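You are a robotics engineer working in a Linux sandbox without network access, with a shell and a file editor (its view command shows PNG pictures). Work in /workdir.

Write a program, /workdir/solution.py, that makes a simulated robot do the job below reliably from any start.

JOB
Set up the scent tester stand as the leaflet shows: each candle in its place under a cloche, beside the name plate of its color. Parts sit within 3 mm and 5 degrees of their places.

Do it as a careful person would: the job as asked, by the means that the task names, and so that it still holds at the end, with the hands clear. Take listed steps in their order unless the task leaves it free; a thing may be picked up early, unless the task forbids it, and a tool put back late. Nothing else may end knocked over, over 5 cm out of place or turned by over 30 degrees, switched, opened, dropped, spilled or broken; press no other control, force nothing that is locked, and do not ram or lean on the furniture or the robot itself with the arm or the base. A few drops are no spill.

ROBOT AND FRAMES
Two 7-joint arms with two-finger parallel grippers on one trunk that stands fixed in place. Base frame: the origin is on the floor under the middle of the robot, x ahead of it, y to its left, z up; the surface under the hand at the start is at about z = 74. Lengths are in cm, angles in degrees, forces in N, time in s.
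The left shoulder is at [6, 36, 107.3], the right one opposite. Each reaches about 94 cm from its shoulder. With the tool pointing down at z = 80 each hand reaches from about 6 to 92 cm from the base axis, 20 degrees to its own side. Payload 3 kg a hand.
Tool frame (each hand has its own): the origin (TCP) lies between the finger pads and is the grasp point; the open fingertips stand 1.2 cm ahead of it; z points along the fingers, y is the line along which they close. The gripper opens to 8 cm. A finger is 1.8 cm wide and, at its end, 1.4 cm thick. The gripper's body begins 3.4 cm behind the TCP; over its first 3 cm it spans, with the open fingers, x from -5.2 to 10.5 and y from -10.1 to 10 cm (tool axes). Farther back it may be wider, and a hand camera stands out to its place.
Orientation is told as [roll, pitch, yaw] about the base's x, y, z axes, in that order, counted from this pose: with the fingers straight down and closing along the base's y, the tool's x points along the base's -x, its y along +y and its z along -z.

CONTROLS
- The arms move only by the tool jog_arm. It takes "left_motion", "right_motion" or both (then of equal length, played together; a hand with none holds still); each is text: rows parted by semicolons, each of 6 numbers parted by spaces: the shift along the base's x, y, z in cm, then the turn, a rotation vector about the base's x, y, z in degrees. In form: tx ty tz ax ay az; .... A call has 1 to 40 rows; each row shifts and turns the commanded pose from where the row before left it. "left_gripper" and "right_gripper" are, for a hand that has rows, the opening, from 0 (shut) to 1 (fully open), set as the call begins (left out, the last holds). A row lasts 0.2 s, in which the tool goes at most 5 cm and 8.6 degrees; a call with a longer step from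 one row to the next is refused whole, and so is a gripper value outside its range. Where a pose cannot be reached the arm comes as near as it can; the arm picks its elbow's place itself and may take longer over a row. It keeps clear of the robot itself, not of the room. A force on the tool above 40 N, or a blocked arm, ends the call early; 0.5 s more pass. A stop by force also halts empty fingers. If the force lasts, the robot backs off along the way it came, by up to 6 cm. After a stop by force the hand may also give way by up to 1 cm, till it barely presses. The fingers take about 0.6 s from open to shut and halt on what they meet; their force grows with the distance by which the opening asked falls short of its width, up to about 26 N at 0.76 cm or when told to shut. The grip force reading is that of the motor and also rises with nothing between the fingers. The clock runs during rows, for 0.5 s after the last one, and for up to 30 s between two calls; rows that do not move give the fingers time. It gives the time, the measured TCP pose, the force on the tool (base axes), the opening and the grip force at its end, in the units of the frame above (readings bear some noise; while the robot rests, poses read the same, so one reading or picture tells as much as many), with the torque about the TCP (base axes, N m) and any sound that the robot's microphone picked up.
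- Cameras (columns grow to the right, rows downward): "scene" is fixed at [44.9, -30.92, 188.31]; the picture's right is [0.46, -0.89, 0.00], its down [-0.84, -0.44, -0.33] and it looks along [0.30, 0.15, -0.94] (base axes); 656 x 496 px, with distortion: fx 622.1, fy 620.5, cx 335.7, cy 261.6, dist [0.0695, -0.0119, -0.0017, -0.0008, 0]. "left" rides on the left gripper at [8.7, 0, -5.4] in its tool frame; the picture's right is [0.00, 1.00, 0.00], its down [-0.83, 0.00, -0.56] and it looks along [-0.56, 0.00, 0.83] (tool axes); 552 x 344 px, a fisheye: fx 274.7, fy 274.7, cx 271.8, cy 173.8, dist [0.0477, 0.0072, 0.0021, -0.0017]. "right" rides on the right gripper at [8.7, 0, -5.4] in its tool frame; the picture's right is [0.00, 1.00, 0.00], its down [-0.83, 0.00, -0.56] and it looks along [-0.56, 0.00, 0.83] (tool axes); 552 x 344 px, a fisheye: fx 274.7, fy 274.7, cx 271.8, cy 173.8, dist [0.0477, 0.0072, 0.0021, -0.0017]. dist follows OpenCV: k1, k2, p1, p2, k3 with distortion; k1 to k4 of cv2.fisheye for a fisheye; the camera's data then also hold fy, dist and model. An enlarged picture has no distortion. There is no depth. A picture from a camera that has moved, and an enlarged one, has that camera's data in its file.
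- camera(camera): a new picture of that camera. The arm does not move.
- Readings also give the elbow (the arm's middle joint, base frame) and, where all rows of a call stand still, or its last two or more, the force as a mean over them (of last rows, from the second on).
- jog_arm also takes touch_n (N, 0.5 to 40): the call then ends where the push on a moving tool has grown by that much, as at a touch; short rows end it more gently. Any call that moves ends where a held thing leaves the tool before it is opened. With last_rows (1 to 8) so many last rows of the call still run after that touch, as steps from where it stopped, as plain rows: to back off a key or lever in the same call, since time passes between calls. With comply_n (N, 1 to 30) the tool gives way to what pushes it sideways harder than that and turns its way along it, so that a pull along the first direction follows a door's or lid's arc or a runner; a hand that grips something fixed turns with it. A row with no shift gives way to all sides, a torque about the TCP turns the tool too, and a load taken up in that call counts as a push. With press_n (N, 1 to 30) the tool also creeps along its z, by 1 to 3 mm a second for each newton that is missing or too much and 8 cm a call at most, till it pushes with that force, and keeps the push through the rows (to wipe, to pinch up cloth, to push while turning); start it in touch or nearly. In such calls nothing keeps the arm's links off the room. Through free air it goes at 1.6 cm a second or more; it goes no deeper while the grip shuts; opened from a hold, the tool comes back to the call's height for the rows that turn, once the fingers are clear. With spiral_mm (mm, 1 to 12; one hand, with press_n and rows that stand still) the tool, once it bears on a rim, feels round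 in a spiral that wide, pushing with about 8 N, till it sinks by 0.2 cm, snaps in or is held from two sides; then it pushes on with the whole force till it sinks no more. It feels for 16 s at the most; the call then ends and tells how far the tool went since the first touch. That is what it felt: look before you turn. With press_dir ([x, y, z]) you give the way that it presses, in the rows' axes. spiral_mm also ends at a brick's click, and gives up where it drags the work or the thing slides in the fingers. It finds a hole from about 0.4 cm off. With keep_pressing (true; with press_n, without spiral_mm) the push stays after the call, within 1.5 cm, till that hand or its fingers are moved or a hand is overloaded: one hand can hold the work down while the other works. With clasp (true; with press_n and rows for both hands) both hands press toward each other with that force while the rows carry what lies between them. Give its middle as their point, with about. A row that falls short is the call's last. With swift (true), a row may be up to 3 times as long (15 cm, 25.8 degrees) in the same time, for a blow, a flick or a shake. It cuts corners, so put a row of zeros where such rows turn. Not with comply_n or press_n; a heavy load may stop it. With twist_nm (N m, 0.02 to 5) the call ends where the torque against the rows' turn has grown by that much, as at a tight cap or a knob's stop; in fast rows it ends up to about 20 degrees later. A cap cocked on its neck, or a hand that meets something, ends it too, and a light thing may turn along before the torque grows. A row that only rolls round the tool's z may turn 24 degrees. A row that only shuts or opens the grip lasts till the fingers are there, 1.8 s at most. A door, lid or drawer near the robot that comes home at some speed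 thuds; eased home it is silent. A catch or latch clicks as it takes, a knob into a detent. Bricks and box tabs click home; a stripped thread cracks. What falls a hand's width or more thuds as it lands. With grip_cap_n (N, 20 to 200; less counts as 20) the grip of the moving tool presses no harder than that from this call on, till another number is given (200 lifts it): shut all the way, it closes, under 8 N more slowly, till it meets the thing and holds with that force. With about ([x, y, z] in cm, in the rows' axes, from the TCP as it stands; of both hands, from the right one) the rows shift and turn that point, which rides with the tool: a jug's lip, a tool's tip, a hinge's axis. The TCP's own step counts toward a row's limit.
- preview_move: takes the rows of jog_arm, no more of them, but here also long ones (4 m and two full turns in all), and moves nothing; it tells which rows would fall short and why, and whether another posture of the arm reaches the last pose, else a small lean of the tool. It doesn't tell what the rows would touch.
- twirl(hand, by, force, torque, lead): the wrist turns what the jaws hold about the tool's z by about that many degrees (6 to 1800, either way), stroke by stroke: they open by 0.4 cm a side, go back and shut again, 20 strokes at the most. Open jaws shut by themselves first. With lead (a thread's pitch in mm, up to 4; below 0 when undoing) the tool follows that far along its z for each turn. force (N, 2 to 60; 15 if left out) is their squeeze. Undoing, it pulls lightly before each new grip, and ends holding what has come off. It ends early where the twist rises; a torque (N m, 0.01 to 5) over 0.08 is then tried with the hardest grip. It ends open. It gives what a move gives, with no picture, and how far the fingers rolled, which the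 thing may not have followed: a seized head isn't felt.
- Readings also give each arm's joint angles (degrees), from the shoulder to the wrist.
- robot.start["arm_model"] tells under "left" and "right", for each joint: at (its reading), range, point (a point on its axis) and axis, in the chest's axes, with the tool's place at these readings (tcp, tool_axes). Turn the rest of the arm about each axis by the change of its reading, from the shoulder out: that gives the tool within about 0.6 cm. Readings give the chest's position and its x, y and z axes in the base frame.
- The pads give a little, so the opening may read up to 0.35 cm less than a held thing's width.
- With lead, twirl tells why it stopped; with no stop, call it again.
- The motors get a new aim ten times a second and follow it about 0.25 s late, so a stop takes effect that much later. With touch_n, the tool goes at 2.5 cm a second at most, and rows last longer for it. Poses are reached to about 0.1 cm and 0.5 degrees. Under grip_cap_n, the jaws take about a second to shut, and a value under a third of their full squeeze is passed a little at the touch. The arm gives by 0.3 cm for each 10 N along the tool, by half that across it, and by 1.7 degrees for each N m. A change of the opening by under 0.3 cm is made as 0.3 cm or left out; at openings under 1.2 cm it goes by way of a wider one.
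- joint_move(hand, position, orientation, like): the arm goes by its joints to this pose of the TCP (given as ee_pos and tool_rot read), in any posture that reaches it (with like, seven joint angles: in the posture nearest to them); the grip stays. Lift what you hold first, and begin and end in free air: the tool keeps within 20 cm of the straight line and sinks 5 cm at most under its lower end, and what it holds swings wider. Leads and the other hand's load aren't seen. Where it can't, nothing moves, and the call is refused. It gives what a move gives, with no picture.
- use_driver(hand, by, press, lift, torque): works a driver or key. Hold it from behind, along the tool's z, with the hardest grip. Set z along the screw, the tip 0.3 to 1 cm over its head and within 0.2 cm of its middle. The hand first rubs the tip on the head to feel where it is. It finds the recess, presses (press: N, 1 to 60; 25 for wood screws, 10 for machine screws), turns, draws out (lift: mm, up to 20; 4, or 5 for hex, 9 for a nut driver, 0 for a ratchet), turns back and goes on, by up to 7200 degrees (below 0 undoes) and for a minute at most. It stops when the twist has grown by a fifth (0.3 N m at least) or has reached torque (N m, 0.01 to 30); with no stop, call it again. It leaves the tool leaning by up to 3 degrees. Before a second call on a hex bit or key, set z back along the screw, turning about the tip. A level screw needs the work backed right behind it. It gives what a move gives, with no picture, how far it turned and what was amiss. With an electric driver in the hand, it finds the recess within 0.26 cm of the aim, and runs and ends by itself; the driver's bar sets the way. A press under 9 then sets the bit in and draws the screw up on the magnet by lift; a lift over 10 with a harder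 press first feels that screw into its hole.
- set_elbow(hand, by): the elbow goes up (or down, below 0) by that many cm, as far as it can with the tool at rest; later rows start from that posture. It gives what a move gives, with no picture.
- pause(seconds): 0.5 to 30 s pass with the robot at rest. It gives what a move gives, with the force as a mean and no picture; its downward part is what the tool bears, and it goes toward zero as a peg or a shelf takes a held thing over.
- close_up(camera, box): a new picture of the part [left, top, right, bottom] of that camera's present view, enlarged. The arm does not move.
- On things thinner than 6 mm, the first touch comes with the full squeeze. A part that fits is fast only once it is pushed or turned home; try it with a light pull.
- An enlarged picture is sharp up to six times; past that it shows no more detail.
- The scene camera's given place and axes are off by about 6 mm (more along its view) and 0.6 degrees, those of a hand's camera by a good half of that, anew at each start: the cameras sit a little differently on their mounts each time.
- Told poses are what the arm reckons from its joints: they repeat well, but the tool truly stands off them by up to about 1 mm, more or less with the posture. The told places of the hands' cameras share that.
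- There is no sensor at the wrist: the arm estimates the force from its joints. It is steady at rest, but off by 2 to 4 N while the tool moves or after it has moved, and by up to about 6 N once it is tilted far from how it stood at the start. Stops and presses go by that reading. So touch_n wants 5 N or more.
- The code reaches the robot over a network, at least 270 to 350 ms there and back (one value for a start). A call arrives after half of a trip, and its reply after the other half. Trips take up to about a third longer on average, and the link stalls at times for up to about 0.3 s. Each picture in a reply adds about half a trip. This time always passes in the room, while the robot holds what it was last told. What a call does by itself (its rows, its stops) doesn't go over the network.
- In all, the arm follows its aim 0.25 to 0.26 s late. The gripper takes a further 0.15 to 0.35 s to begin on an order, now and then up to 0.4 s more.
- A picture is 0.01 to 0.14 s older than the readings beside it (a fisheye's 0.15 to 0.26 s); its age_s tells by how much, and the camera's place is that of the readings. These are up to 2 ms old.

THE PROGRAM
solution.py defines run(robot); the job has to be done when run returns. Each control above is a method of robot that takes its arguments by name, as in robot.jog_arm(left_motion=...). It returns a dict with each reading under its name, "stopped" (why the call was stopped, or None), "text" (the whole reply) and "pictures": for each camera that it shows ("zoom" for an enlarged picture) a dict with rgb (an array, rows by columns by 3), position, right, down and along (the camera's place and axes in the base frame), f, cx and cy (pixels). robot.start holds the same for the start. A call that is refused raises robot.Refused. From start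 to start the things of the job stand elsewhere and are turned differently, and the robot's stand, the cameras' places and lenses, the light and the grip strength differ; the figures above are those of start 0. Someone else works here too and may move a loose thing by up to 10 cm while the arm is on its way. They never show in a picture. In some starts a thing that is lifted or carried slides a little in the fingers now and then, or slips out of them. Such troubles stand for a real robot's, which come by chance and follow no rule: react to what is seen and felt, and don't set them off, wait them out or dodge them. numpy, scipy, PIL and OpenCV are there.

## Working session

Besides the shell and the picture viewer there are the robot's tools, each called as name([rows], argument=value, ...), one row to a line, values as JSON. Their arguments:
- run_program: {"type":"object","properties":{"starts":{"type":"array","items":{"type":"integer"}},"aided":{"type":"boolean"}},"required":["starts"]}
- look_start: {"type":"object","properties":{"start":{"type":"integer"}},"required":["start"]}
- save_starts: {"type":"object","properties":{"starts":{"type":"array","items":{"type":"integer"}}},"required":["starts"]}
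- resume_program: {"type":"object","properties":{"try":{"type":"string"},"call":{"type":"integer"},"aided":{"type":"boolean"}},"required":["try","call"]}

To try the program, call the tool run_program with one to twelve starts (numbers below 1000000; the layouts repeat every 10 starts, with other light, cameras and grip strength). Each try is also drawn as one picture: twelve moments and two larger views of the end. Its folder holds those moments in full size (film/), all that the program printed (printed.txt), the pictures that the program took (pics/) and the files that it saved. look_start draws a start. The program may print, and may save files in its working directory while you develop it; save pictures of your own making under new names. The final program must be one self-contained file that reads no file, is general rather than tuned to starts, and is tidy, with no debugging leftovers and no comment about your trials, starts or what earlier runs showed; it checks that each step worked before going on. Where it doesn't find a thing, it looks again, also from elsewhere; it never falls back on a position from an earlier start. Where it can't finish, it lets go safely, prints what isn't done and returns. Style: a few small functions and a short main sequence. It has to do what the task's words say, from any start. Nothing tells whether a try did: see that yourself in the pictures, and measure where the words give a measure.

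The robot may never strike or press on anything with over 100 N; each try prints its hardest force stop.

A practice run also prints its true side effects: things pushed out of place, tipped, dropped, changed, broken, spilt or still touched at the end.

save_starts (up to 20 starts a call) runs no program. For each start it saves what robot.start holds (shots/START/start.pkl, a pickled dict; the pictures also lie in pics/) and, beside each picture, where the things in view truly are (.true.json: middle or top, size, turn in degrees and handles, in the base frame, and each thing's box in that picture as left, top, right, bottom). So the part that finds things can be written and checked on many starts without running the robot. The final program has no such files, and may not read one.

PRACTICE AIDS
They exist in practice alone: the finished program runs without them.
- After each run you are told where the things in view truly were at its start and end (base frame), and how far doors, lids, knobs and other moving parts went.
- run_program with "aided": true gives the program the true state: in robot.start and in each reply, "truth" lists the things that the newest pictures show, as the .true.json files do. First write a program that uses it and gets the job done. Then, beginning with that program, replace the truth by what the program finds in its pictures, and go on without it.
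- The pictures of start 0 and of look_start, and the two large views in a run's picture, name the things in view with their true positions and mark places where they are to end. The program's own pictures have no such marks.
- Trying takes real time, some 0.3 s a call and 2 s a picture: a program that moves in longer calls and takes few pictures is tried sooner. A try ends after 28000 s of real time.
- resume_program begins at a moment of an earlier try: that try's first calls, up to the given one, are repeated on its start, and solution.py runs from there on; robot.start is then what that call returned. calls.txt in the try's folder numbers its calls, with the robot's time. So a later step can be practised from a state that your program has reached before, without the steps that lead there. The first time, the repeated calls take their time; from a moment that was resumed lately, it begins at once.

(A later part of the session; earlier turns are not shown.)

```bash
cd /workdir; cat src/f_plan.py; cat x4.py; cat devlog.py
```

```text
# ---------------------------------------------------------------- choosing grips and places

# A hold: the tool's yaw on the part, the width between the pads, their x and y, and the height of the fingertips;
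# what it costs, and the pitches that the tool may have.
Hold = namedtuple("Hold", "yaw width x y tips cost pitches", defaults=(0, (0, 10, -10, 18, -18, 25, -25, 30, 35)))
HOLDS = {
    "side": [Hold(90, 0.9, 0, y, 7, (1.7 - y) / 2) for y in (1.7, 0.3)],
    "tier": [Hold(0, 5.8, x, 0, 0.25, abs(x) / 5) for x in (0, -2, 2, -4, 4)],
    "header": [Hold(yaw, 0.6, 0, 0, tips, tips) for yaw in (0, 180) for tips in (1, 2.4)],
    "plate": [Hold(yaw, width, 0, 0, tips, 1.5 * tips) for yaw, width in ((0, 0.3), (180, 0.3), (90, 4.4))
              for tips in (1.1, 1.8, 2.4)],
    "candle": [Hold(0, 3.8, -0.25, 0, 0.7), Hold(0, 3.8, -0.25, 0, 1.2, 1.5)],
    "cloche": [Hold(0, 1.54, 0, 0, 4.9)],
    "cup": [Hold(0, 3.6, 0, 0, 1.2)],
    # The first, slanting holds on a lying plate can bring it to its slot; the others can only turn it.
    "lying plate": [Hold(90, 4.4, 0, y, 0.08, y, [-45, -49]) for y in (0, 1, 1.95)] + [
        Hold(yaw, 4.4 if yaw % 180 else 4, x, y, 0.08, abs(x + y)) for yaw in (0, 90, 180, 270)
        for x, y in ((0, 0), *([(0, -1), (0, 1)] if yaw % 180 else [(-1, 0), (1, 0)]))],
    "upended plate": [Hold(yaw, 0.3, 0, 0, tips, tips) for yaw in (0, 180) for tips in (1.1, 1.8, 2.4, 3)],
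    "lying candle": [Hold(yaw, 3.8, 0, 0, 0.6) for yaw in (90, 270)],
    "lying cloche": [Hold(yaw, 4.82, 0, -0.5, 1.35, pitches=(0, 18, -18, 32, -35, -57)) for yaw in (90, 270)],
}
PINCH = Hold(0, 0.6, 12.2, 0, 2.1, pitches=[0])  # on the near end of a header that is too far off for upright fingers
Plan = namedtuple("Plan", "cost hand hold gap grip start end")  # start and end are turns of the part, in its own axes


def turns(part):
    """The turns that leave a part looking the same."""
    return [flat(0, 0, 0, yaw) for yaw in range(0, 360, 15 if part.round else 180 if part.kind == "tier" else 360)]


def leans():
    """The header as it will lie between leaning pads, which press it a little to the back wall of its rack."""
    return [pose((0, 0.15, 0)) @ about((0, 0, 3.15), "x", angle) for angle in range(12, 30)]


def tilts(part):
    """A round part on the edge of its foot, from where it falls upright."""
    return [turn @ about((0, part.shape.solids[0, 3], 0), "x", -24) for turn in turns(part)]


def topples(part):
    """An upended plate at a slant, from where it falls flat."""
    rest = resting(part.kind, part.T)
    return [inv(rest) @ about((0, 0, 0), "x", angle) @ rest for angle in (-12, 12)]


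def rolls():
    """A plate with one corner in its slot, from where it falls home. So a finger stays above the next plate."""
    return [pose((-0.1 * x, 0, 0.3)) @ about((2.2 * x, 0, 0), "y", 15 * x) for x in (-1, 1)]


def fingers_at(x, y, tips, yaw, pitch):
    """The tool pose whose fingertips come down to some height."""
    return aimed((x, y, tips + 1.2 * np.cos(np.radians(pitch)) + 0.9 * abs(np.sin(np.radians(pitch)))), yaw, pitch)


def strain(hand, T, gap, solids):
    """What it costs to bring a hand down to a pose and up again; inf if it can't be done."""
    if not reaches(hand, T, 0.1):
        return np.inf
    room = np.inf
    for height in (0, 1.5, 4, 8, 12):
        room = np.minimum(room, solids.room(arm_balls(hand, drawn_in(hand, above(T, height)), gap)))
        if room.min() < 0.04:
            return np.inf
    return solids.care @ np.maximum(1 - room, 0) ** 2 + wrist_turn(hand, T) / 300 + (not reaches(hand, T, 0.35))


def easiest(hand, T, options, grip, gap, solids):
    """Of some turns of a part at a pose, the one at which a grip costs least, and that cost."""
    costs = [strain(hand, T @ turn @ grip, gap, solids) + 30 * (1 - turn[2, 2]) + 2 * turn[2, 3] for turn in options]
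    return options[np.argmin(costs)], min(costs)


def takes(part, start, others):
    """The ways to take a part that stands at a pose among others, the easiest first."""
    far = part.kind == "header" and start[0, 3] > 88
    solids, found = Solids([*others, Part(part.kind, start)]), []
    holds, rest = [PINCH] if far else HOLDS[posture(part.kind, start)], resting(part.kind, start)
    for hand, (hold, pitch) in product(HANDS, [(hold, pitch) for hold in holds for pitch in hold.pitches]):
        grip = inv(rest) @ fingers_at(hold.x, hold.y, hold.tips, hold.yaw, pitch)
        gap = max(hold.width + 0.8, 2.5 if far else 2)
        turn, cost = easiest(hand, start, leans() if far else turns(part), grip, gap, solids)
        if cost < np.inf:
            found.append(Plan(cost + hold.cost + abs(pitch) / 15, hand, hold, gap, grip, turn, None))
    return sorted(found, key=lambda plan: plan.cost)


def plan_move(bench, part, ways, end):
    """Of some ways to take a part, the easiest to bring it to a pose with, or None."""
    best, options = None, turns(part)
    if part.round and lies(part.T) and not lies(end):
        options = tilts(part)
    elif part.kind == "plate" and end[2, 3] > bench.table + 4.4:
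        options += rolls()
    elif posture(part.kind, part.T) == "upended plate":
        options = topples(part)
    for plan in ways:
        if best is None or plan.cost < best.cost:
            turn, cost = easiest(plan.hand, end, options, plan.grip, plan.gap, Solids(bench.around(part)))
            if plan.cost + cost < (best.cost if best else np.inf):
                best = plan._replace(cost=plan.cost + cost, end=turn)
    return best


def cheapest(options):
    """What follows the lowest cost in some options; nothing if none can be done."""
    return min((option for option in options if option[0] < np.inf), key=lambda option: option[0], default=[])[1:]


def plan_push(bench, part):
    """The hand, and its first and last pose, that push a fallen part toward where there is more room; or nothing."""
    others, points, options = Solids(bench.around(part)), part.points(), []
    solids, middle = Solids(bench.around(part) + [part]), np.r_[points[:, :2].mean(0), points[:, 2].min()]
    for angle, length in product(yaw_of(part.T) + np.arange(0, 360, 30), (5, 10)):
        way = rot("z", angle)[:, 0]
        swept = points + np.linspace(0.5 * way, length * way, 10)[:, None] + 0.5 * UP
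        if others.distance(swept).min() < 0.1 or swept[..., 0].min() < 58:
            continue
        gain = min(Solids(bench.around(part)[1:]).distance(middle + length * way + 5 * UP)[0], 12) - swept[-1, 0, 0] / 4
        for hand, turn, pitch in product(HANDS, range(0, 360, 90), (0, 15, -15, 30, -30)):
            T = fingers_at(*middle - (((middle - points) @ way).max() + 2) * way, angle + turn, pitch)
            if T[:3, 2] @ way < 0.1 and strain(hand, above(T, 0.3), 0, solids) < np.inf:
                end = shifted(T, (length + 1) * way)
                cost = sum(strain(hand, above(P, 0.3), 0, others) for P in blend(T, end, (0, 0.5, 1)))
                options.append((cost + abs(pitch) / 30 - gain, hand, T, end))
    return cheapest(options)


def plan_nudge(bench, plate, seat):
    """The hand, and its first and last pose, that bring a plate that leans in its slot upright; or nothing."""
    way, options = -np.sign(plate.T[:3, 2] @ seat[:3, 1]) * seat[:3, 1], []
    for hand, yaw, pitch, tips in product(HANDS, (90, 270), (0, 10, -10, 18, -18, 25, -25), (3.2, 3.5)):
        T = seat @ fingers_at(0, 0, tips, yaw, pitch)
        rim = apply(T, list(product((-0.9, 0.9), [0], np.linspace(-1, 1.2, 23)))) - seat[:3, 3]
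        end = shifted(T, -((rim[rim[:, 2] < 4] @ way).max() + 0.15) * way)
        start = shifted(end, -1.1 * way)
        cost = sum(strain(hand, P, 0, Solids(bench.around(plate))) for P in (start, end))
        options.append((cost + strain(hand, start, 0, Solids([plate])) + 3 * tips, hand, start, end))
    return cheapest(options)


def free_places(bench, part, rest, keep_off=()):
    """Poses on the table with room all round for a part that rests in some way, the nearest first."""
    middle, solids = bench.stand[0].T[1, 3], Solids([*bench.around(part)[1:], *keep_off])
    places, yaws = [], [0] if part.round and not lies(rest) else [0, 180, -90]
    for x, y, yaw in product(range(59, 80, 3), np.arange(-58, 56, 2) + middle, yaws):
        T = flat(x, y, bench.table, yaw) @ rest
        points = part.points(T)[::3]
        room = solids.distance(points).min()
        if room > 2 and points[:, 0].min() > 56 and np.abs(points[:, 1] - middle).max() < 62:
            places.append((norm(T[:2, 3] - part.T[:2, 3]) - 10 * min(room, 6), T))
    return [T for _, T in sorted(places, key=lambda place: place[0])][::4]

_KINDS = {'plate': (1, 2, 2)}; _LAST = 'yellow plate'
_rng = np.random.default_rng(int(_tm.time() * 1e6) % 99991); _left = {}; _carry0 = carry; _D.verbose = False
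def carry(b, part, hand, goal, far=False, **o):
    if far and part.kind in _KINDS and b.load and len(b.stand) >= 6 and goal[2, 3] > b.table + 6.5:
        n = _left.setdefault(part, int(_rng.choice(_KINDS[part.kind])))
        if n:
            _left[part] -= 1; grip = inv(part.T) @ b.tool(hand); legs = b.low_way(hand, drawn_in(hand, goal @ grip), part)
            u = _rng.uniform(-0.25, 1.08); k = int(np.clip(u, 0, 1) * len(legs[1]))
            if k: b.glide(hand, legs[0], legs[1][:k], pace=2.5)
            b.glide(hand, moved(b.tool(hand), np.r_[_rng.normal(size=2) * .15, 0, _rng.normal(size=3) * 1.5]), pace=1)
            part.T = b.tool(hand) @ inv(grip); b.set_gap(hand, b.gap(hand) + 1.2); b.load = None
            raise Trouble(f'INJ {part.name} u={u:.2f} at {part.T[:3, 3].round()}')
    return _carry0(b, part, hand, goal, far, **o)
_install0 = install
def install(b, part, *a):
    _D.loud = False
    try: r = _install0(b, part, *a)
    except Stuck as e:
        _print('SKIP', e); print('SKIP', e); b.lost = []; b.parts.remove(part); let_go(b); r = None; _D.depth = 0
    if part.name == _LAST: raise SystemExit
    return r


# ======================= DEV ONLY
import pickle as _pk, time as _tm, base64 as _b64, traceback as _tb
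np.set_printoptions(precision=2, suppress=True, linewidth=200)
_print = print; _LOG = open('log.txt', 'w', buffering=1)
def print(*a):
    _print(*a, file=_LOG)
    if _D.loud and not str(a[0]).startswith((' ', 'add', 'plan', '===', 'table', 'checkp')): _print(*a)
class _D: all = False; loud = True; n = 0; truth = []; ck = []; fits = []; depth = 0; step = 0; bench = None
def _tp(T): return np.r_[T[:3, 3], Rotation.from_matrix(T[:3, :3]).as_euler('xyz', degrees=True)]
class _Robot:
    def __init__(s, r):
        s.r = r; s.start = r.start; s.Refused = r.Refused
        if _RESUME:
            _D.n = _RESUME[-1]['n']; a, b = s.camera(camera='left'), s.camera(camera='right')
            s.start = {**r.start, **b, 'pictures': {**a['pictures'], **b['pictures']}}
    def __getattr__(s, k):
        def f(**a):
            out = getattr(s.r, k)(**a); _D.n += 1
            for p in out.get('pictures', {}).values(): p['call'] = _D.n
            if out.get('truth'): _D.truth = out['truth']
            if k == 'jog_arm' and _D.verbose:
                h = 'left' if 'left_motion' in a else 'right'
                if a.get('touch_n') or a.get(h + '_gripper') == 0 or _D.all: print(f'    #{_D.n} jog {h[0]}', out[h + '_ee_pos'], 'F', out[h + '_contact_force'], 'gap', out[h + '_finger_gap'], out[h + '_gripper_force'])
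            if out.get('stopped'):
                h = 'left' if 'left_motion' in a else 'right'
                print(f'   #{_D.n} STOP', str(out['stopped'])[:90], out[h + '_ee_pos'], out[h + '_contact_force'])
            snd = [l for l in out.get('text', '').split('\n') if 'sound' in l.lower() or 'heard' in l.lower()]
            if snd: print(f'   #{_D.n} SOUND', snd)
            return out
        return f
def _vs_truth(part):
    things = _D.truth['things'] if isinstance(_D.truth, dict) else _D.truth
    key = {'side': 'stepped', 'header': 'header'}.get(part.kind, part.kind)
    ts = [t for t in things if key in t['name'] and (not part.colour or part.colour in t['name'])]
    if not ts: return ''
    c = apply(part.T, [0, 0, ts[0]['size'][2] / 2]); t = min(ts, key=lambda t: norm(c - t['centre']))
    if norm(c - t['centre']) > 15: return ''
    return f" dT={c - t['centre']} dyaw={0 if part.round else (yaw_of(part.T) - t['yaw'] + 90) % 180 - 90:.1f} tilt={t['tilt']}"
def _lite(p): return (p.kind, p.colour, p.T.copy(), p.shape.solids if p.kind == 'hand' else None)
_fit = fit
def fit(freedoms, parts, views, others=(), reach=1.0):
    rec = dict(n=_D.n, parts=[_lite(p) for p in parts], others=[_lite(p) for p in others], reach=reach,
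               views=[(v.hand, {k: x for k, x in v.lens.items() if k != 'rgb'}, v.T.copy(), [_lite(p) for p in v.screens]) for v in views],
               freedoms=[([('p', parts.index(t)) if t in parts else ('v', views.index(t)) for t in f[0] if t in parts or t in views], *[np.array(x) for x in f[1:]]) for f in freedoms])
    out = _fit(freedoms, parts, views, others, reach)
    rec.update(after=[p.T.copy() for p in parts], vafter=[v.T.copy() for v in views], share=[out[p] for p in parts]); _D.fits.append(rec)
    return out
def _wrap(owner, name, after=None, before=None):
    f = getattr(owner, name) if owner else globals()[name]
    def g(*a, **k):
        c = before(*a, **k) if before else None
        r = f(*a, **k)
        if after: after(r, c, *a, **k)
        return r
    setattr(owner, name, g) if owner else globals().__setitem__(name, g)
def _log_measure(r, T0, b, part, hand, *a, **k):
    print(f'  #{_D.n} f{len(_D.fits) - 1} measure {part.name} at {_tp(part.T)} moved {between(T0, part.T)} sh', ' '.join(f'{v:.2f}' for v in r.values()), f'gap {b.gap(hand)}' + _vs_truth(part))
def _log_refit(r, T0, b, part, views, *a, **k):
    if len(views) < 3: print(f'  #{_D.n} f{len(_D.fits) - 1} refit {part.name} at {_tp(part.T)} moved {between(T0, part.T)[[0, 1, 5]]} sh {r:.2f}' + _vs_truth(part))
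    else: _D.last = getattr(_D, 'last', []) + [round(float(r), 2)]
def _log_add(r, c, b, part, views):
    print(f'add {part.name} {_tp(part.T)} {_D.last} nv={len(views)}' + _vs_truth(part)); _D.last = []
def _log_plan(r, t0, b, part, ways, end, *a, **k):
    start = part.T
    if r: print(f'plan {part.name} ->{end[:3, 3]}', r and f'{r.hand} cost {r.cost:.2f} {tuple(round(float(x), 2) for x in r.hold[:6])} tool0 {bearing(start @ r.start @ r.grip)} tool1 {bearing(end @ r.end @ r.grip)}', f'{_tm.process_time() - t0:.1f}s')
def _log_error(r, c, part, goal, *a):
    if _D.verbose: print(f'      err {r} {between(goal, part.T)}')
_D.verbose = True
def _log_follow(r, c, b, hand, poses, *a, **k):
    if not r and not b.readings['stopped']: print(f'   #{_D.n} MISS {hand} {between(b.tool(hand), poses[-1])} to {bearing(poses[-1])} q {b.readings[hand + "_joint angles"]}', repr(b.readings.get('text', ''))[:300])
_wrap(Arms, 'follow', _log_follow)
_wrap(Bench, 'measure', _log_measure, lambda b, part, *a, **k: part.T.copy())
_wrap(Bench, 'refit', _log_refit, lambda b, part, *a, **k: part.T.copy())
_wrap(Bench, 'add', _log_add)
_wrap(Bench, 'find_again', lambda r, c, b, part: (print(f'  #{_D.n} FOUND {part.name} {_tp(part.T)} {getattr(_D, "last", 0)}' + _vs_truth(part)), setattr(_D, 'last', [])))
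_wrap(Bench, 'calibrate', lambda r, c, b, *a: print('table', round(b.table, 2), [_tp(m) for m in b.mount.values()]))
_wrap(None, 'plan_move', _log_plan, lambda *a, **k: _tm.process_time())
_wrap(None, 'near', _log_error)
_wrap(Bench, 'travel', lambda r, c, b, hand, T, *a, **k: print(f'     #{_D.n} q {hand[0]} {np.round(b.readings[hand + "_joint angles"])} at {bearing(T).round()}') if _D.verbose else None)
_wrap(Bench, 'low_way', lambda r, t0, b, hand, T, load: print(f'   way {load.name} foot z', np.round([P[2, 3] - b.tool(hand)[2, 3] + load.T[2, 3] - b.table for P in r[1][::3] + [T]]).astype(int), f'{_tm.process_time() - t0:.1f}s'), lambda *a: _tm.process_time())
_wrap(Bench, 'unwind', lambda r, c, b, hand: print(f'  #{_D.n} UNWIND {hand} {c} -> {b.readings[hand + "_joint angles"]}'), lambda b, hand: b.readings[hand + "_joint angles"])
_wrap(Bench, 'viewpoint', lambda r, c, b, hand, part, place, *a: print(f'  view {part.name} {hand} eye {(apply(r, CAMERA) - place[:3, 3]).round()} {bearing(r).round()}'))
_wrap(None, 'ease_out', lambda *a: setattr(_D, 'all', False), lambda *a: setattr(_D, 'all', True))
_wrap(None, 'plan_push', lambda r, c, b, part: print('plan push', r and (r[0], bearing(r[1]), r[2][:3, 3])))
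def _log_look(r, c, b, parts):
    for p in parts: print(f'  #{_D.n} f{len(_D.fits) - len(parts) + parts.index(p)} look {p.name} off {_tp(inv(p.seat()) @ p.T)} sh {r[p]:.2f}' + _vs_truth(p))
_wrap(Bench, 'look_over', _log_look)
_wrap(None, 'plan_nudge', lambda r, c, b, part, seat: print('Nudge', part.name, r and (r[0], bearing(r[1]), r[2][:3, 3])))
def _save():
    _pk.dump(dict(ck=_D.ck, fits=_D.fits), open('dev.pkl', 'wb'))
def _state(b): return dict(parts=[_lite(p)[:3] for p in b.parts], stand=[b.parts.index(p) for p in b.stand], mount=dict(b.mount), table=b.table, n=_D.n)
def _top(owner, name):
    f = getattr(owner, name) if owner else globals()[name]
    def g(b, *a, **k):
        if _D.depth: return f(b, *a, **k)
        i = _D.step; _D.step += 1
        if _RESUME and i < len(_RESUME):
            if i == 0:
                s = _RESUME[-1]; b.parts = [Part(kd, T, c) for kd, c, T in s['parts']]; b.stand = [b.parts[0]]; b.mount = s['mount']; b.table = s['table']
            b.stand[:] = [b.parts[j] for j in _RESUME[i]['stand']]; _D.ck.append(_RESUME[i])
            if name == 'install': p = b.stand[-1]; p.seat, p.supports, p.care = a[1], a[2], 3 if p.kind == 'plate' else 1
            return b.stand[-1]
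        if i >= _STOP: raise SystemExit
        _D.depth += 1
        print(f'=== step {i} {name} {getattr(a[0], "name", a) if a else ""} call {_D.n} t={b.readings["t"]:.0f} cpu={_tm.process_time():.0f}')
        try: r = f(b, *a, **k)
        finally: _D.depth -= 1
        _D.ck.append(_state(b))
        return r
    setattr(owner, name, g) if owner else globals().__setitem__(name, g)
for _o, _n in ((Bench, 'survey'), (None, 'slide_base'), (None, 'put_aside'), (None, 'install'), (None, 'inspect')): _top(_o, _n)
def _judge(robot):
    t = robot.camera(camera='scene').get('truth')
    if not t: return
    t = t['things'] if isinstance(t, dict) else t
    b = [x for x in t if 'base' in x['name']][0]; B = flat(*b['centre'][:2], b['centre'][2] - .8, b['yaw']); out = []
    if abs((b['yaw'] + 90 + 180) % 360 - 180) > 90: B = B @ flat(0, 0, 0, 180)
    G = {'stepped': [(s * 12, 2.2, 9.5) for s in (-1, 1)], 'tier': [(0, -2.8, 5.1), (0, 3.92, 9.9)], 'header': [(0, 8.8, 17.7)], 'cup': [(0, -8.6, 2.1)]}
    P = {'green': (1, -2.8, 4.5), 'purple': (-1, -2.8, 4.5), 'pink': (1, 3.92, 9.3), 'yellow': (-1, 3.92, 9.3)}
    G['cloche'] = [(8.3 * x, y, z + 1.2 + 3.25) for x, y, z in P.values()]
    for c, (x, y, z) in P.items(): G[c + ' name'] = [(2.8 * x, y, z + 2.4)]; G[c + ' tester'] = [(8.3 * x, y, z + 1.8)]
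    for x in t:
        for k, g in G.items():
            if k in x['name']:
                e = apply(inv(B), x['centre']) - np.array(g); e = e[norm(e).argmin()]; out.append((round(float(norm(e)), 2), k, x['tilt']))
    print('END worst', sorted(out)[::-1][:3], len(out), 'tilt', max(o[2] for o in out))
_run = run
def run(robot):
    try: _run(_Robot(robot)); _judge(robot)
    except SystemExit: pass
    except Exception: print(_tb.format_exc()[-700:])
    finally: _save(); print('checkpoints', [c['n'] for c in _D.ck], f'cpu={_tm.process_time():.0f}')
```

```bash
cd /workdir; cat src/g_job.py
```

```text
# ---------------------------------------------------------------- handling

ENTRY = {  # how far a part goes down once it has met its seat
    "side": 1.1, "tier": 1.4, "header": 3.1, "plate": 0.8, "candle": 0.6, "cloche": 2.5, "cup": 1.0}
PUSH = {"side": 12, "tier": 12, "header": 12}  # force that ends a descent, if not the gentle one
GENTLE = 8


def near(part, goal, beside, off=0.3):
    """Whether all of a part's foot is no more than so far beside, and so far above or below, where it belongs."""
    foot = part.shape.pieces[part.shape.pieces[:, 0, 2] == 0, 0]
    miss = apply(part.T, foot) - apply(goal, foot)
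    return norm(miss[:, :2]).max() < beside and np.abs(miss[:, 2]).max() < off


def holds(bench, plan, slack=0.4):
    """Whether the fingers squeeze something that is as wide as the plan says, or a little wider."""
    width = plan.hold.width
    return bench.squeezes(plan.hand) and max(width - 0.5, width / 3) < bench.gap(plan.hand) < width + slack


def check_held(bench, part, plan, supports=()):
    """Finds where the part now sits in the fingers."""
    pivot = 2 if plan.hold is PINCH else 1 if supports and not part.round else 0.15  # else it is hard to see
    spread = (CLAMPED if plan.hold.width < 1 else HELD) * [1, 1, 1, 1, pivot, 1]
    if not holds(bench, plan):
        raise Trouble(f"the {part.name} is not in the fingers")
    bench.measure(part, plan.hand, supports, spread, bench.tool(plan.hand))


def ease_out(bench, header, hand):
    """Raises the pinched header's far end, then its near end. It rights itself in the pads as it leaves the rack."""
    slant = np.arccos(-bench.tool(hand)[2, 2]) - np.radians(3)
    for _ in range(4):  # the gap is narrower than this while the header leans on the rack's rim, where it would jam
        if bench.gap(hand) < 0.57 / np.cos(slant) + 1.55 * np.tan(slant):
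            bench.follow(hand, [shifted(bench.tool(hand), 0.12 * header.T[:3, 1])])
    tool, corner = bench.tool(hand), (13.5, 0, 1.1)
    poses = [header.T @ about(corner, "y", angle) @ inv(header.T) @ tool for angle in np.linspace(0, 9, 6)[1:]]
    for back, up in [(0, 0.4)] * 2 + [(0.15, 0.2)] * 4 + [(0.4, 0.8)] * 3:
        poses.append(shifted(poses[-1], header.T[:3, :3] @ [0, -back, up]))
    bench.follow(hand, poses)


def confirm(bench, part, view):
    """Makes sure that a part and its neighbours still stand where they did."""
    before = part.T
    if bench.refit(part, [view]) < SEEN or not near(part, before, 1):
        bench.put(part, before)
        raise Trouble(f"the {part.name} is not where it was")
    bench.review([view], part)
    if bench.lost:
        raise Trouble(f"the {bench.lost[0].name} is not where it was")


def pick(bench, part, plan, goal):
    """Looks at a part that is bound for a pose, takes it and lifts it."""
    hand = plan.hand
    confirm(bench, part, bench.visit(hand, above(part.T @ plan.start @ plan.grip, 12), gap=plan.gap,
                                     grip_cap_n=30 if part.kind in ("side", "tier") else 20))
    T, part.route = part.T @ plan.start @ plan.grip, [part.T, goal @ plan.end]
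    touch = {} if plan.hold is PINCH else {"touch_n": GENTLE}
    there = (bench.glide(hand, above(T, 3.5), pace=1.5)
             and bench.glide(hand, above(T, -0.2 if lies(part.T) else 0), pace=0.4, **touch))
    if not there and norm(between(bench.tool(hand), T)[:3]) > 0.4:
        raise Trouble(f"the fingers met something at the {part.name}")
    bench.shut(hand)
    if not holds(bench, plan, slack=plan.gap):
        raise Trouble(f"the fingers missed the {part.name}")
    if plan.hold is PINCH:
        ease_out(bench, part, hand)
    bench.glide(hand, above(bench.tool(hand), 4), pace=0.7)
    part.T = bench.tool(hand) @ inv(plan.grip)
    bench.load = (part, plan, part.route[plan.hold is PINCH])
    check_held(bench, part, plan)


def carry(bench, part, hand, goal, far=False, **options):
    """Moves a hand so that its part comes to a pose."""
    grip = inv(part.T) @ bench.tool(hand)
    try:
        if far:
            bench.travel(hand, drawn_in(hand, goal @ grip), part)
        else:
            bench.glide(hand, goal @ grip, **options)
    finally:
        part.T = bench.tool(hand) @ inv(grip)


def release(bench, plan):
    bench.set_gap(plan.hand, plan.gap)
    bench.load, tool = None, bench.tool(plan.hand)
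    clear = above(tool, 3) if tool[2, 2] < -0.6 else tool @ pose(-4 * UP)
    bench.glide(plan.hand, clear, above(clear, 7), pace=1)


def set_down(bench, part, plan, place):
    """Stands the held part at a place; one that is held by its end comes down on its other end first."""
    hand, goal = plan.hand, place @ about((13.5, 0, 0), "y", -3 * (plan.hold is PINCH))
    carry(bench, part, hand, above(goal, 5), far=True)
    check_held(bench, part, plan)
    carry(bench, part, hand, above(goal, 1.5), pace=1)
    carry(bench, part, hand, above(goal, -0.6), pace=0.15, touch_n=GENTLE)
    release(bench, plan)
    part.T = place


def roomiest(bench, part, plan, seat):
    """The turn at which the fingers, as they really hold a round part, have most room at its seat."""
    off_centre = between(plan.grip, inv(part.T) @ bench.tool(plan.hand))[:3] * [1, 1, 0]
    options = [plan.end @ flat(0, 0, 0, yaw) for yaw in (0, -3, 3, -6, 6, -9, 9)]
    return easiest(plan.hand, seat, options, shifted(plan.grip, off_centre), plan.gap, Solids(bench.around(part)))[0]


def lower(bench, part, plan, seat, supports):
    """Lines the held part up just over its seat by both cameras, and lowers it. Tells whether it is home."""
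    hand, entry = plan.hand, ENTRY[part.kind]
    located = not part.clear and plan.end[2, 3] == 0  # by its seat, once it is down

    def goal(height=0.0):
        return above(seat() @ plan.end, height)

    def home():
        return near(part, goal(), 0.45 if located else 0.2, min(0.3 + entry / 10, 0.45))

    for _ in range(3):
        carry(bench, part, hand, goal(entry + 0.5), pace=0.5, touch_n=GENTLE)
        check_held(bench, part, plan, supports)
        if near(part, goal(entry + 0.5), 0.2, 0.35):
            break
    carry(bench, part, hand, goal(entry + 0.3), pace=0.2)
    carry(bench, part, hand, goal(-0.3 if located else -0.15 * part.clear), pace=0.2, touch_n=PUSH.get(part.kind, GENTLE))
    check_held(bench, part, plan, supports)
    if located and not home() and near(part, goal(), 0.45, entry + 0.15):  # it bears on its seat's rim
        bench.follow(hand, [bench.tool(hand)] * 2, press_n=10, spiral_mm=3.5, press_dir=[0, 0, -1])
        check_held(bench, part, plan, supports)
    return home()


def insert(bench, part, plan, seat, supports):
    """Brings the held part over its seat while the other hand watches, and lets go once it is home."""
    hand, entry, goal = plan.hand, ENTRY[part.kind], seat() @ plan.end
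    carry(bench, part, hand, above(goal, entry + 2.5), far=True)
    tool = goal @ inv(part.T) @ bench.tool(hand)
    tools = [tool, bench.tool(hand), above(tool, 10)]
    bench.travel(OTHER[hand], bench.viewpoint(OTHER[hand], part, above(goal, entry / 2), tools), gap=8)
    for _ in range(4):
        check_held(bench, part, plan, supports)
        if part.round:
            plan = plan._replace(end=roomiest(bench, part, plan, seat()))
        if lower(bench, part, plan, seat, supports):
            break
        carry(bench, part, hand, above(part.T, entry + 0.5), pace=0.5)
    else:
        bench.lost.append(bench.stand[0])
        raise Trouble(f"the {part.name} does not go home")
    release(bench, plan)
    part.T = seat()
    bench.measure(part, hand, supports, LOOSE if part.clear else PLACED)
    if not near(part, seat(), 0.25 if part.clear else 0.3):
        raise Trouble(f"the {part.name} does not sit right")


def let_go(bench):
    """Stands what a hand still holds at a safe place, and takes both hands out of the way."""
    if bench.load and holds(bench, bench.load[1]):
        part, plan, place = bench.load
        carry(bench, part, plan.hand, above(part.T, 4), pace=1)
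        bench.go_home(OTHER[plan.hand])
        try:
            set_down(bench, part, plan, place)
        except Trouble:
            bench.glide(plan.hand, above(bench.tool(plan.hand), -6), pace=0.3, touch_n=GENTLE)
    bench.load = None
    for hand in HANDS:
        if bench.gap(hand) < 7.5 and bench.squeezes(hand):
            bench.set_gap(hand, bench.gap(hand) + 0.8)
    for hand in sorted(HANDS, key=lambda hand: -bench.tool(hand)[2, 3]):
        bench.go_home(hand)


def persist(bench, part, step):
    """Repeats a step till it says that it is done; after trouble the part is looked for anew."""
    for _ in range(7):
        try:
            if bench.lost:
                let_go(bench)
            for other in list(dict.fromkeys(bench.lost)):
                bench.find_again(other)
            bench.lost = []
            if step():
                return
        except Trouble as trouble:
            print(f"Trying again: {trouble}.")
            bench.lost.append(part)
    raise Stuck(f"the {part.name} could not be moved")


def push(bench, part, hand, start, end):
    """Pushes a fallen part along what it lies on, with shut fingers."""
    confirm(bench, part, bench.visit(hand, above(start, 12), gap=0))
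    bench.glide(hand, above(start, 3), pace=1.5)
    bench.glide(hand, above(start, -0.1), pace=0.2, touch_n=GENTLE)
    bench.glide(hand, shifted(bench.tool(hand), between(start, end)[:3] + 0.1 * UP), pace=0.4, touch_n=15)
    part.T = shifted(part.T, between(start, bench.tool(hand))[:3] * [0.9, 0.9, 0])
    bench.glide(hand, above(bench.tool(hand), 6), pace=1)


def ways_to_take(bench, part):
    """The ways to take a part; loose things that leave the hand no room are moved first, or a fallen part itself."""
    if not takes(part, part.T, bench.around(part)):
        loose = [other for other in bench.parts if other.round and other is not part and other not in bench.stand]
        for plan in takes(part, part.T, bench.around(part, *loose))[:1]:
            T = part.T @ plan.start @ plan.grip
            hands = [bench.part(plan.hand, above(T, height)) for height in (0, -4, -8)]
            for other in loose:
                if strain(plan.hand, T, plan.gap, Solids([other])) == np.inf:
                    put_aside(bench, other, keep_off=hands)
    return takes(part, part.T, bench.around(part))


def put_aside(bench, part, places=(), keep_off=(), then=None):
    """Moves a part to one of some places or to a free one; if asked, to one from where it can go on to a pose."""
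    def step():
        ways = ways_to_take(bench, part)
        for place in [*places, *free_places(bench, part, resting(part.kind, part.T), keep_off)]:
            plan = plan_move(bench, part, ways, place)
            if plan and (then is None or plan_move(bench, part, takes(part, place, bench.around(part)), then)):
                pick(bench, part, plan, place)
                set_down(bench, part, plan, place @ plan.end)
                if lies(part.route[0]):
                    bench.lost.append(part)  # it settles as it is let go
                return True
        shove = lies(part.T) and plan_push(bench, part)
        if shove:
            push(bench, part, *shove)
        raise Trouble(f"there was no room to take the {part.name}")
    persist(bench, part, step)


def install(bench, part, seat, supports):
    """Puts a part in its seat, which is a function of the supports as they stand."""
    def step():
        if not part.round and any(near(part, seat() @ turn, 0.3) for turn in turns(part)):
            return True
        if part.round and lies(part.T):
            places = free_places(bench, part, np.eye(4))[:5]
            return put_aside(bench, part, places, then=places[0])
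        plan = plan_move(bench, part, ways_to_take(bench, part), seat())
        if plan is None:
            return put_aside(bench, part, then=None if posture(part.kind, part.T) == "upended plate" else seat())
        pick(bench, part, plan, seat())
        insert(bench, part, plan, seat, supports)
        return True
    persist(bench, part, step)
    bench.stand.append(part)
    part.seat, part.supports, part.care = seat, supports, 3 if part.kind == "plate" else 1
    return part


def faults(bench, parts):
    """Looks at some placed parts, and gives those that are gone or out of place, and the plates that lean."""
    shares = bench.look_over(parts)
    amiss = [part for part in parts if shares[part] < GONE or not near(part, part.seat(), 0.35, 0.5)]
    plates = [part for part in parts if part.kind == "plate" and part not in amiss]
    return amiss, [plate for plate in plates if abs(plate.T[:3, 2] @ plate.seat()[:3, 1]) > np.radians(3.7)]


def nudge(bench, hand, start, end):
    bench.visit(hand, above(start, 10), gap=0)
    if bench.glide(hand, above(start, 2), pace=1.5) and bench.glide(hand, start, pace=0.3, touch_n=GENTLE):
        bench.glide(hand, end, end, start, pace=0.15)
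    bench.glide(hand, above(bench.tool(hand), 8), pace=1)


def inspect(bench, *kinds):
    """Puts right the placed parts of some kinds that have been disturbed since. Gives those that still are."""
    parts = [part for part in bench.stand if part.kind in kinds]
    for rounds_left in (2, 1, 0):
        amiss, leaning = faults(bench, parts)
        if not (rounds_left and amiss + leaning):
            return amiss + leaning
        for way in filter(None, (plan_nudge(bench, plate, plate.seat()) for plate in leaning)):
            nudge(bench, *way)
        for part in amiss:
            bench.stand.remove(part)
            bench.lost.append(part)
            install(bench, part, part.seat, part.supports)


def slide_base(bench, base):
    """Clears the way and draws the base, by its round well, square to the robot and near enough for both arms."""
    def sweep(y):
        near, square = flat(66.8, y, bench.table, yaw_of(base.T)), flat(66.8, y, bench.table, -90)
        return [moved(A, between(A, B) * share) for A, B in ((base.T, near), (near, square))
                for share in np.linspace(0, 1, int(norm(between(A, B)) / 0.8) + 2)[1:]]

    def in_way(poses):
        swept = Solids([Part("base", T) for T in poses])
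        return [p for p in bench.around(base)[1:] if swept.distance(p.points()).min() < (1 if p.round else 0.4)]

    def step():
        poses = min((sweep(base.T[1, 3] + dy) for dy in (0, -1, 1, -2, 2, -3)),
                    key=lambda poses: sum(1 if p.round else 99 for p in in_way(poses)))
        for part in in_way(poses):
            put_aside(bench, part, keep_off=[Part("base", T) for T in [base.T, *poses[::4], poses[-1]]])
        solids, passed = Solids(bench.around(base)), (base.T, poses[len(poses) // 2], poses[-1])
        hooks = [(hand, aimed(WELL + [0, 0, 1.8], yaw)) for hand in HANDS for yaw in range(0, 360, 30)]
        hand, hook = min(hooks, key=lambda h: sum(strain(h[0], T @ h[1], 1, solids) for T in passed))
        confirm(bench, base, bench.visit(hand, above(base.T @ hook, 15), gap=0, grip_cap_n=200))
        T = base.T @ hook
        if not (bench.glide(hand, above(T, 3)) and bench.glide(hand, T, pace=0.2, touch_n=GENTLE)):
            raise Trouble("the fingers missed the base's well")
        bench.set_gap(hand, 2)
        bench.follow(hand, [T @ hook for T in sweep(poses[-1][1, 3])])
        base.T = bench.tool(hand) @ inv(hook)
        base.T = flat(*base.T[:2, 3], bench.table, yaw_of(base.T))
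        bench.set_gap(hand, 0)
        bench.glide(hand, above(bench.tool(hand), 4), pace=1)
        if bench.refit(base, [bench.visit(hand, viewing(base.T[:3, 3], 0, 0, 30), gap=8)], reach=2) < SEEN:
            raise Trouble("the base did not follow")
        return near(base, poses[-1], 1)
    persist(bench, base, step)


# ---------------------------------------------------------------- the job


def on(support, place):
    return lambda: support.T @ pose(place)


def across(sides, place):
    """A seat that spans the same place on the left and on the right side."""
    def seat():
        left, right = (apply(side.T, place) for side in sides)
        return flat(*(left + right) / 2, np.degrees(np.arctan2(*(right - left)[1::-1])))
    return seat


def bring_forward(bench, base):
    """Moves the loose things that would be hard to get at once the frame stands."""
    frame = [Part("side", base.T @ pose(GROOVE * [x, 1, 1])) for x in (-1, 1)]
    frame.append(Part("header", base.T @ pose(GROOVE * [0, 1, 1] + NOTCH)))

    def handy(part, T):
        return any(plan.cost < 3 for plan in takes(part, T, frame + bench.around(part)[:1]))

    for part in [part for part in bench.parts if part.round and not handy(part, part.T)]:
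        places = (T for T in free_places(bench, part, np.eye(4)) if T[0, 3] < 72 and handy(part, T))
        put_aside(bench, part, list(islice(places, 3)))


def assemble(bench):
    bench.survey()
    base, header = bench.stand[0], bench.kit("header")[0]
    slide_base(bench, base)
    put_aside(bench, header, [base.T @ pose(LEDGE)])  # once the sides stand, the arm can't get at the header's rack
    bring_forward(bench, base)
    sides = [install(bench, side, on(base, GROOVE * [x, 1, 1]), [base])
             for x, side in zip((-1, 1), sorted(bench.kit("side"), key=lambda part: -part.T[1, 3]))]
    low, high = (install(bench, tier, across(sides, step), [base, *sides])
                 for tier, step in zip(bench.kit("tier"), STEPS))
    install(bench, header, across(sides, NOTCH), [high, *sides])
    places = {"green": (low, 1), "purple": (low, -1), "pink": (high, 1), "yellow": (high, -1)}
    for kind, place in (("plate", SLOT), ("candle", DISH)):
        for colour, (tier, x) in places.items():
            install(bench, bench.kit(kind, colour)[0], on(tier, place * [x, 1, 1]), [base, tier])
    inspect(bench, "plate", "candle")
    for tier, x in places.values():
        cloche = min(bench.kit("cloche"), key=lambda part: norm(part.T[:3, 3] - base.T[:3, 3]))
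        install(bench, cloche, on(tier, (DISH[0] * x, 0, 1.2)), [base, tier])
    install(bench, bench.kit("cup")[0], on(base, WELL), [base, low])
    disturbed = inspect(bench, "plate", "cloche")
    if disturbed:
        raise Stuck(f"the {' and the '.join(part.name for part in disturbed)} could not be set right")


def run(robot):
    bench = Bench(robot)
    try:
        assemble(bench)
        print("The stand is set up.")
    except (Trouble, Stuck, robot.Refused) as trouble:
        left = [part.name for part in bench.parts if part not in bench.stand and "rack" not in part.kind]
        print(f"The stand is not finished, as {trouble}." + f" Still to be placed: {', '.join(left)}." * bool(left))
    with suppress(Trouble, robot.Refused):
        let_go(bench)
```

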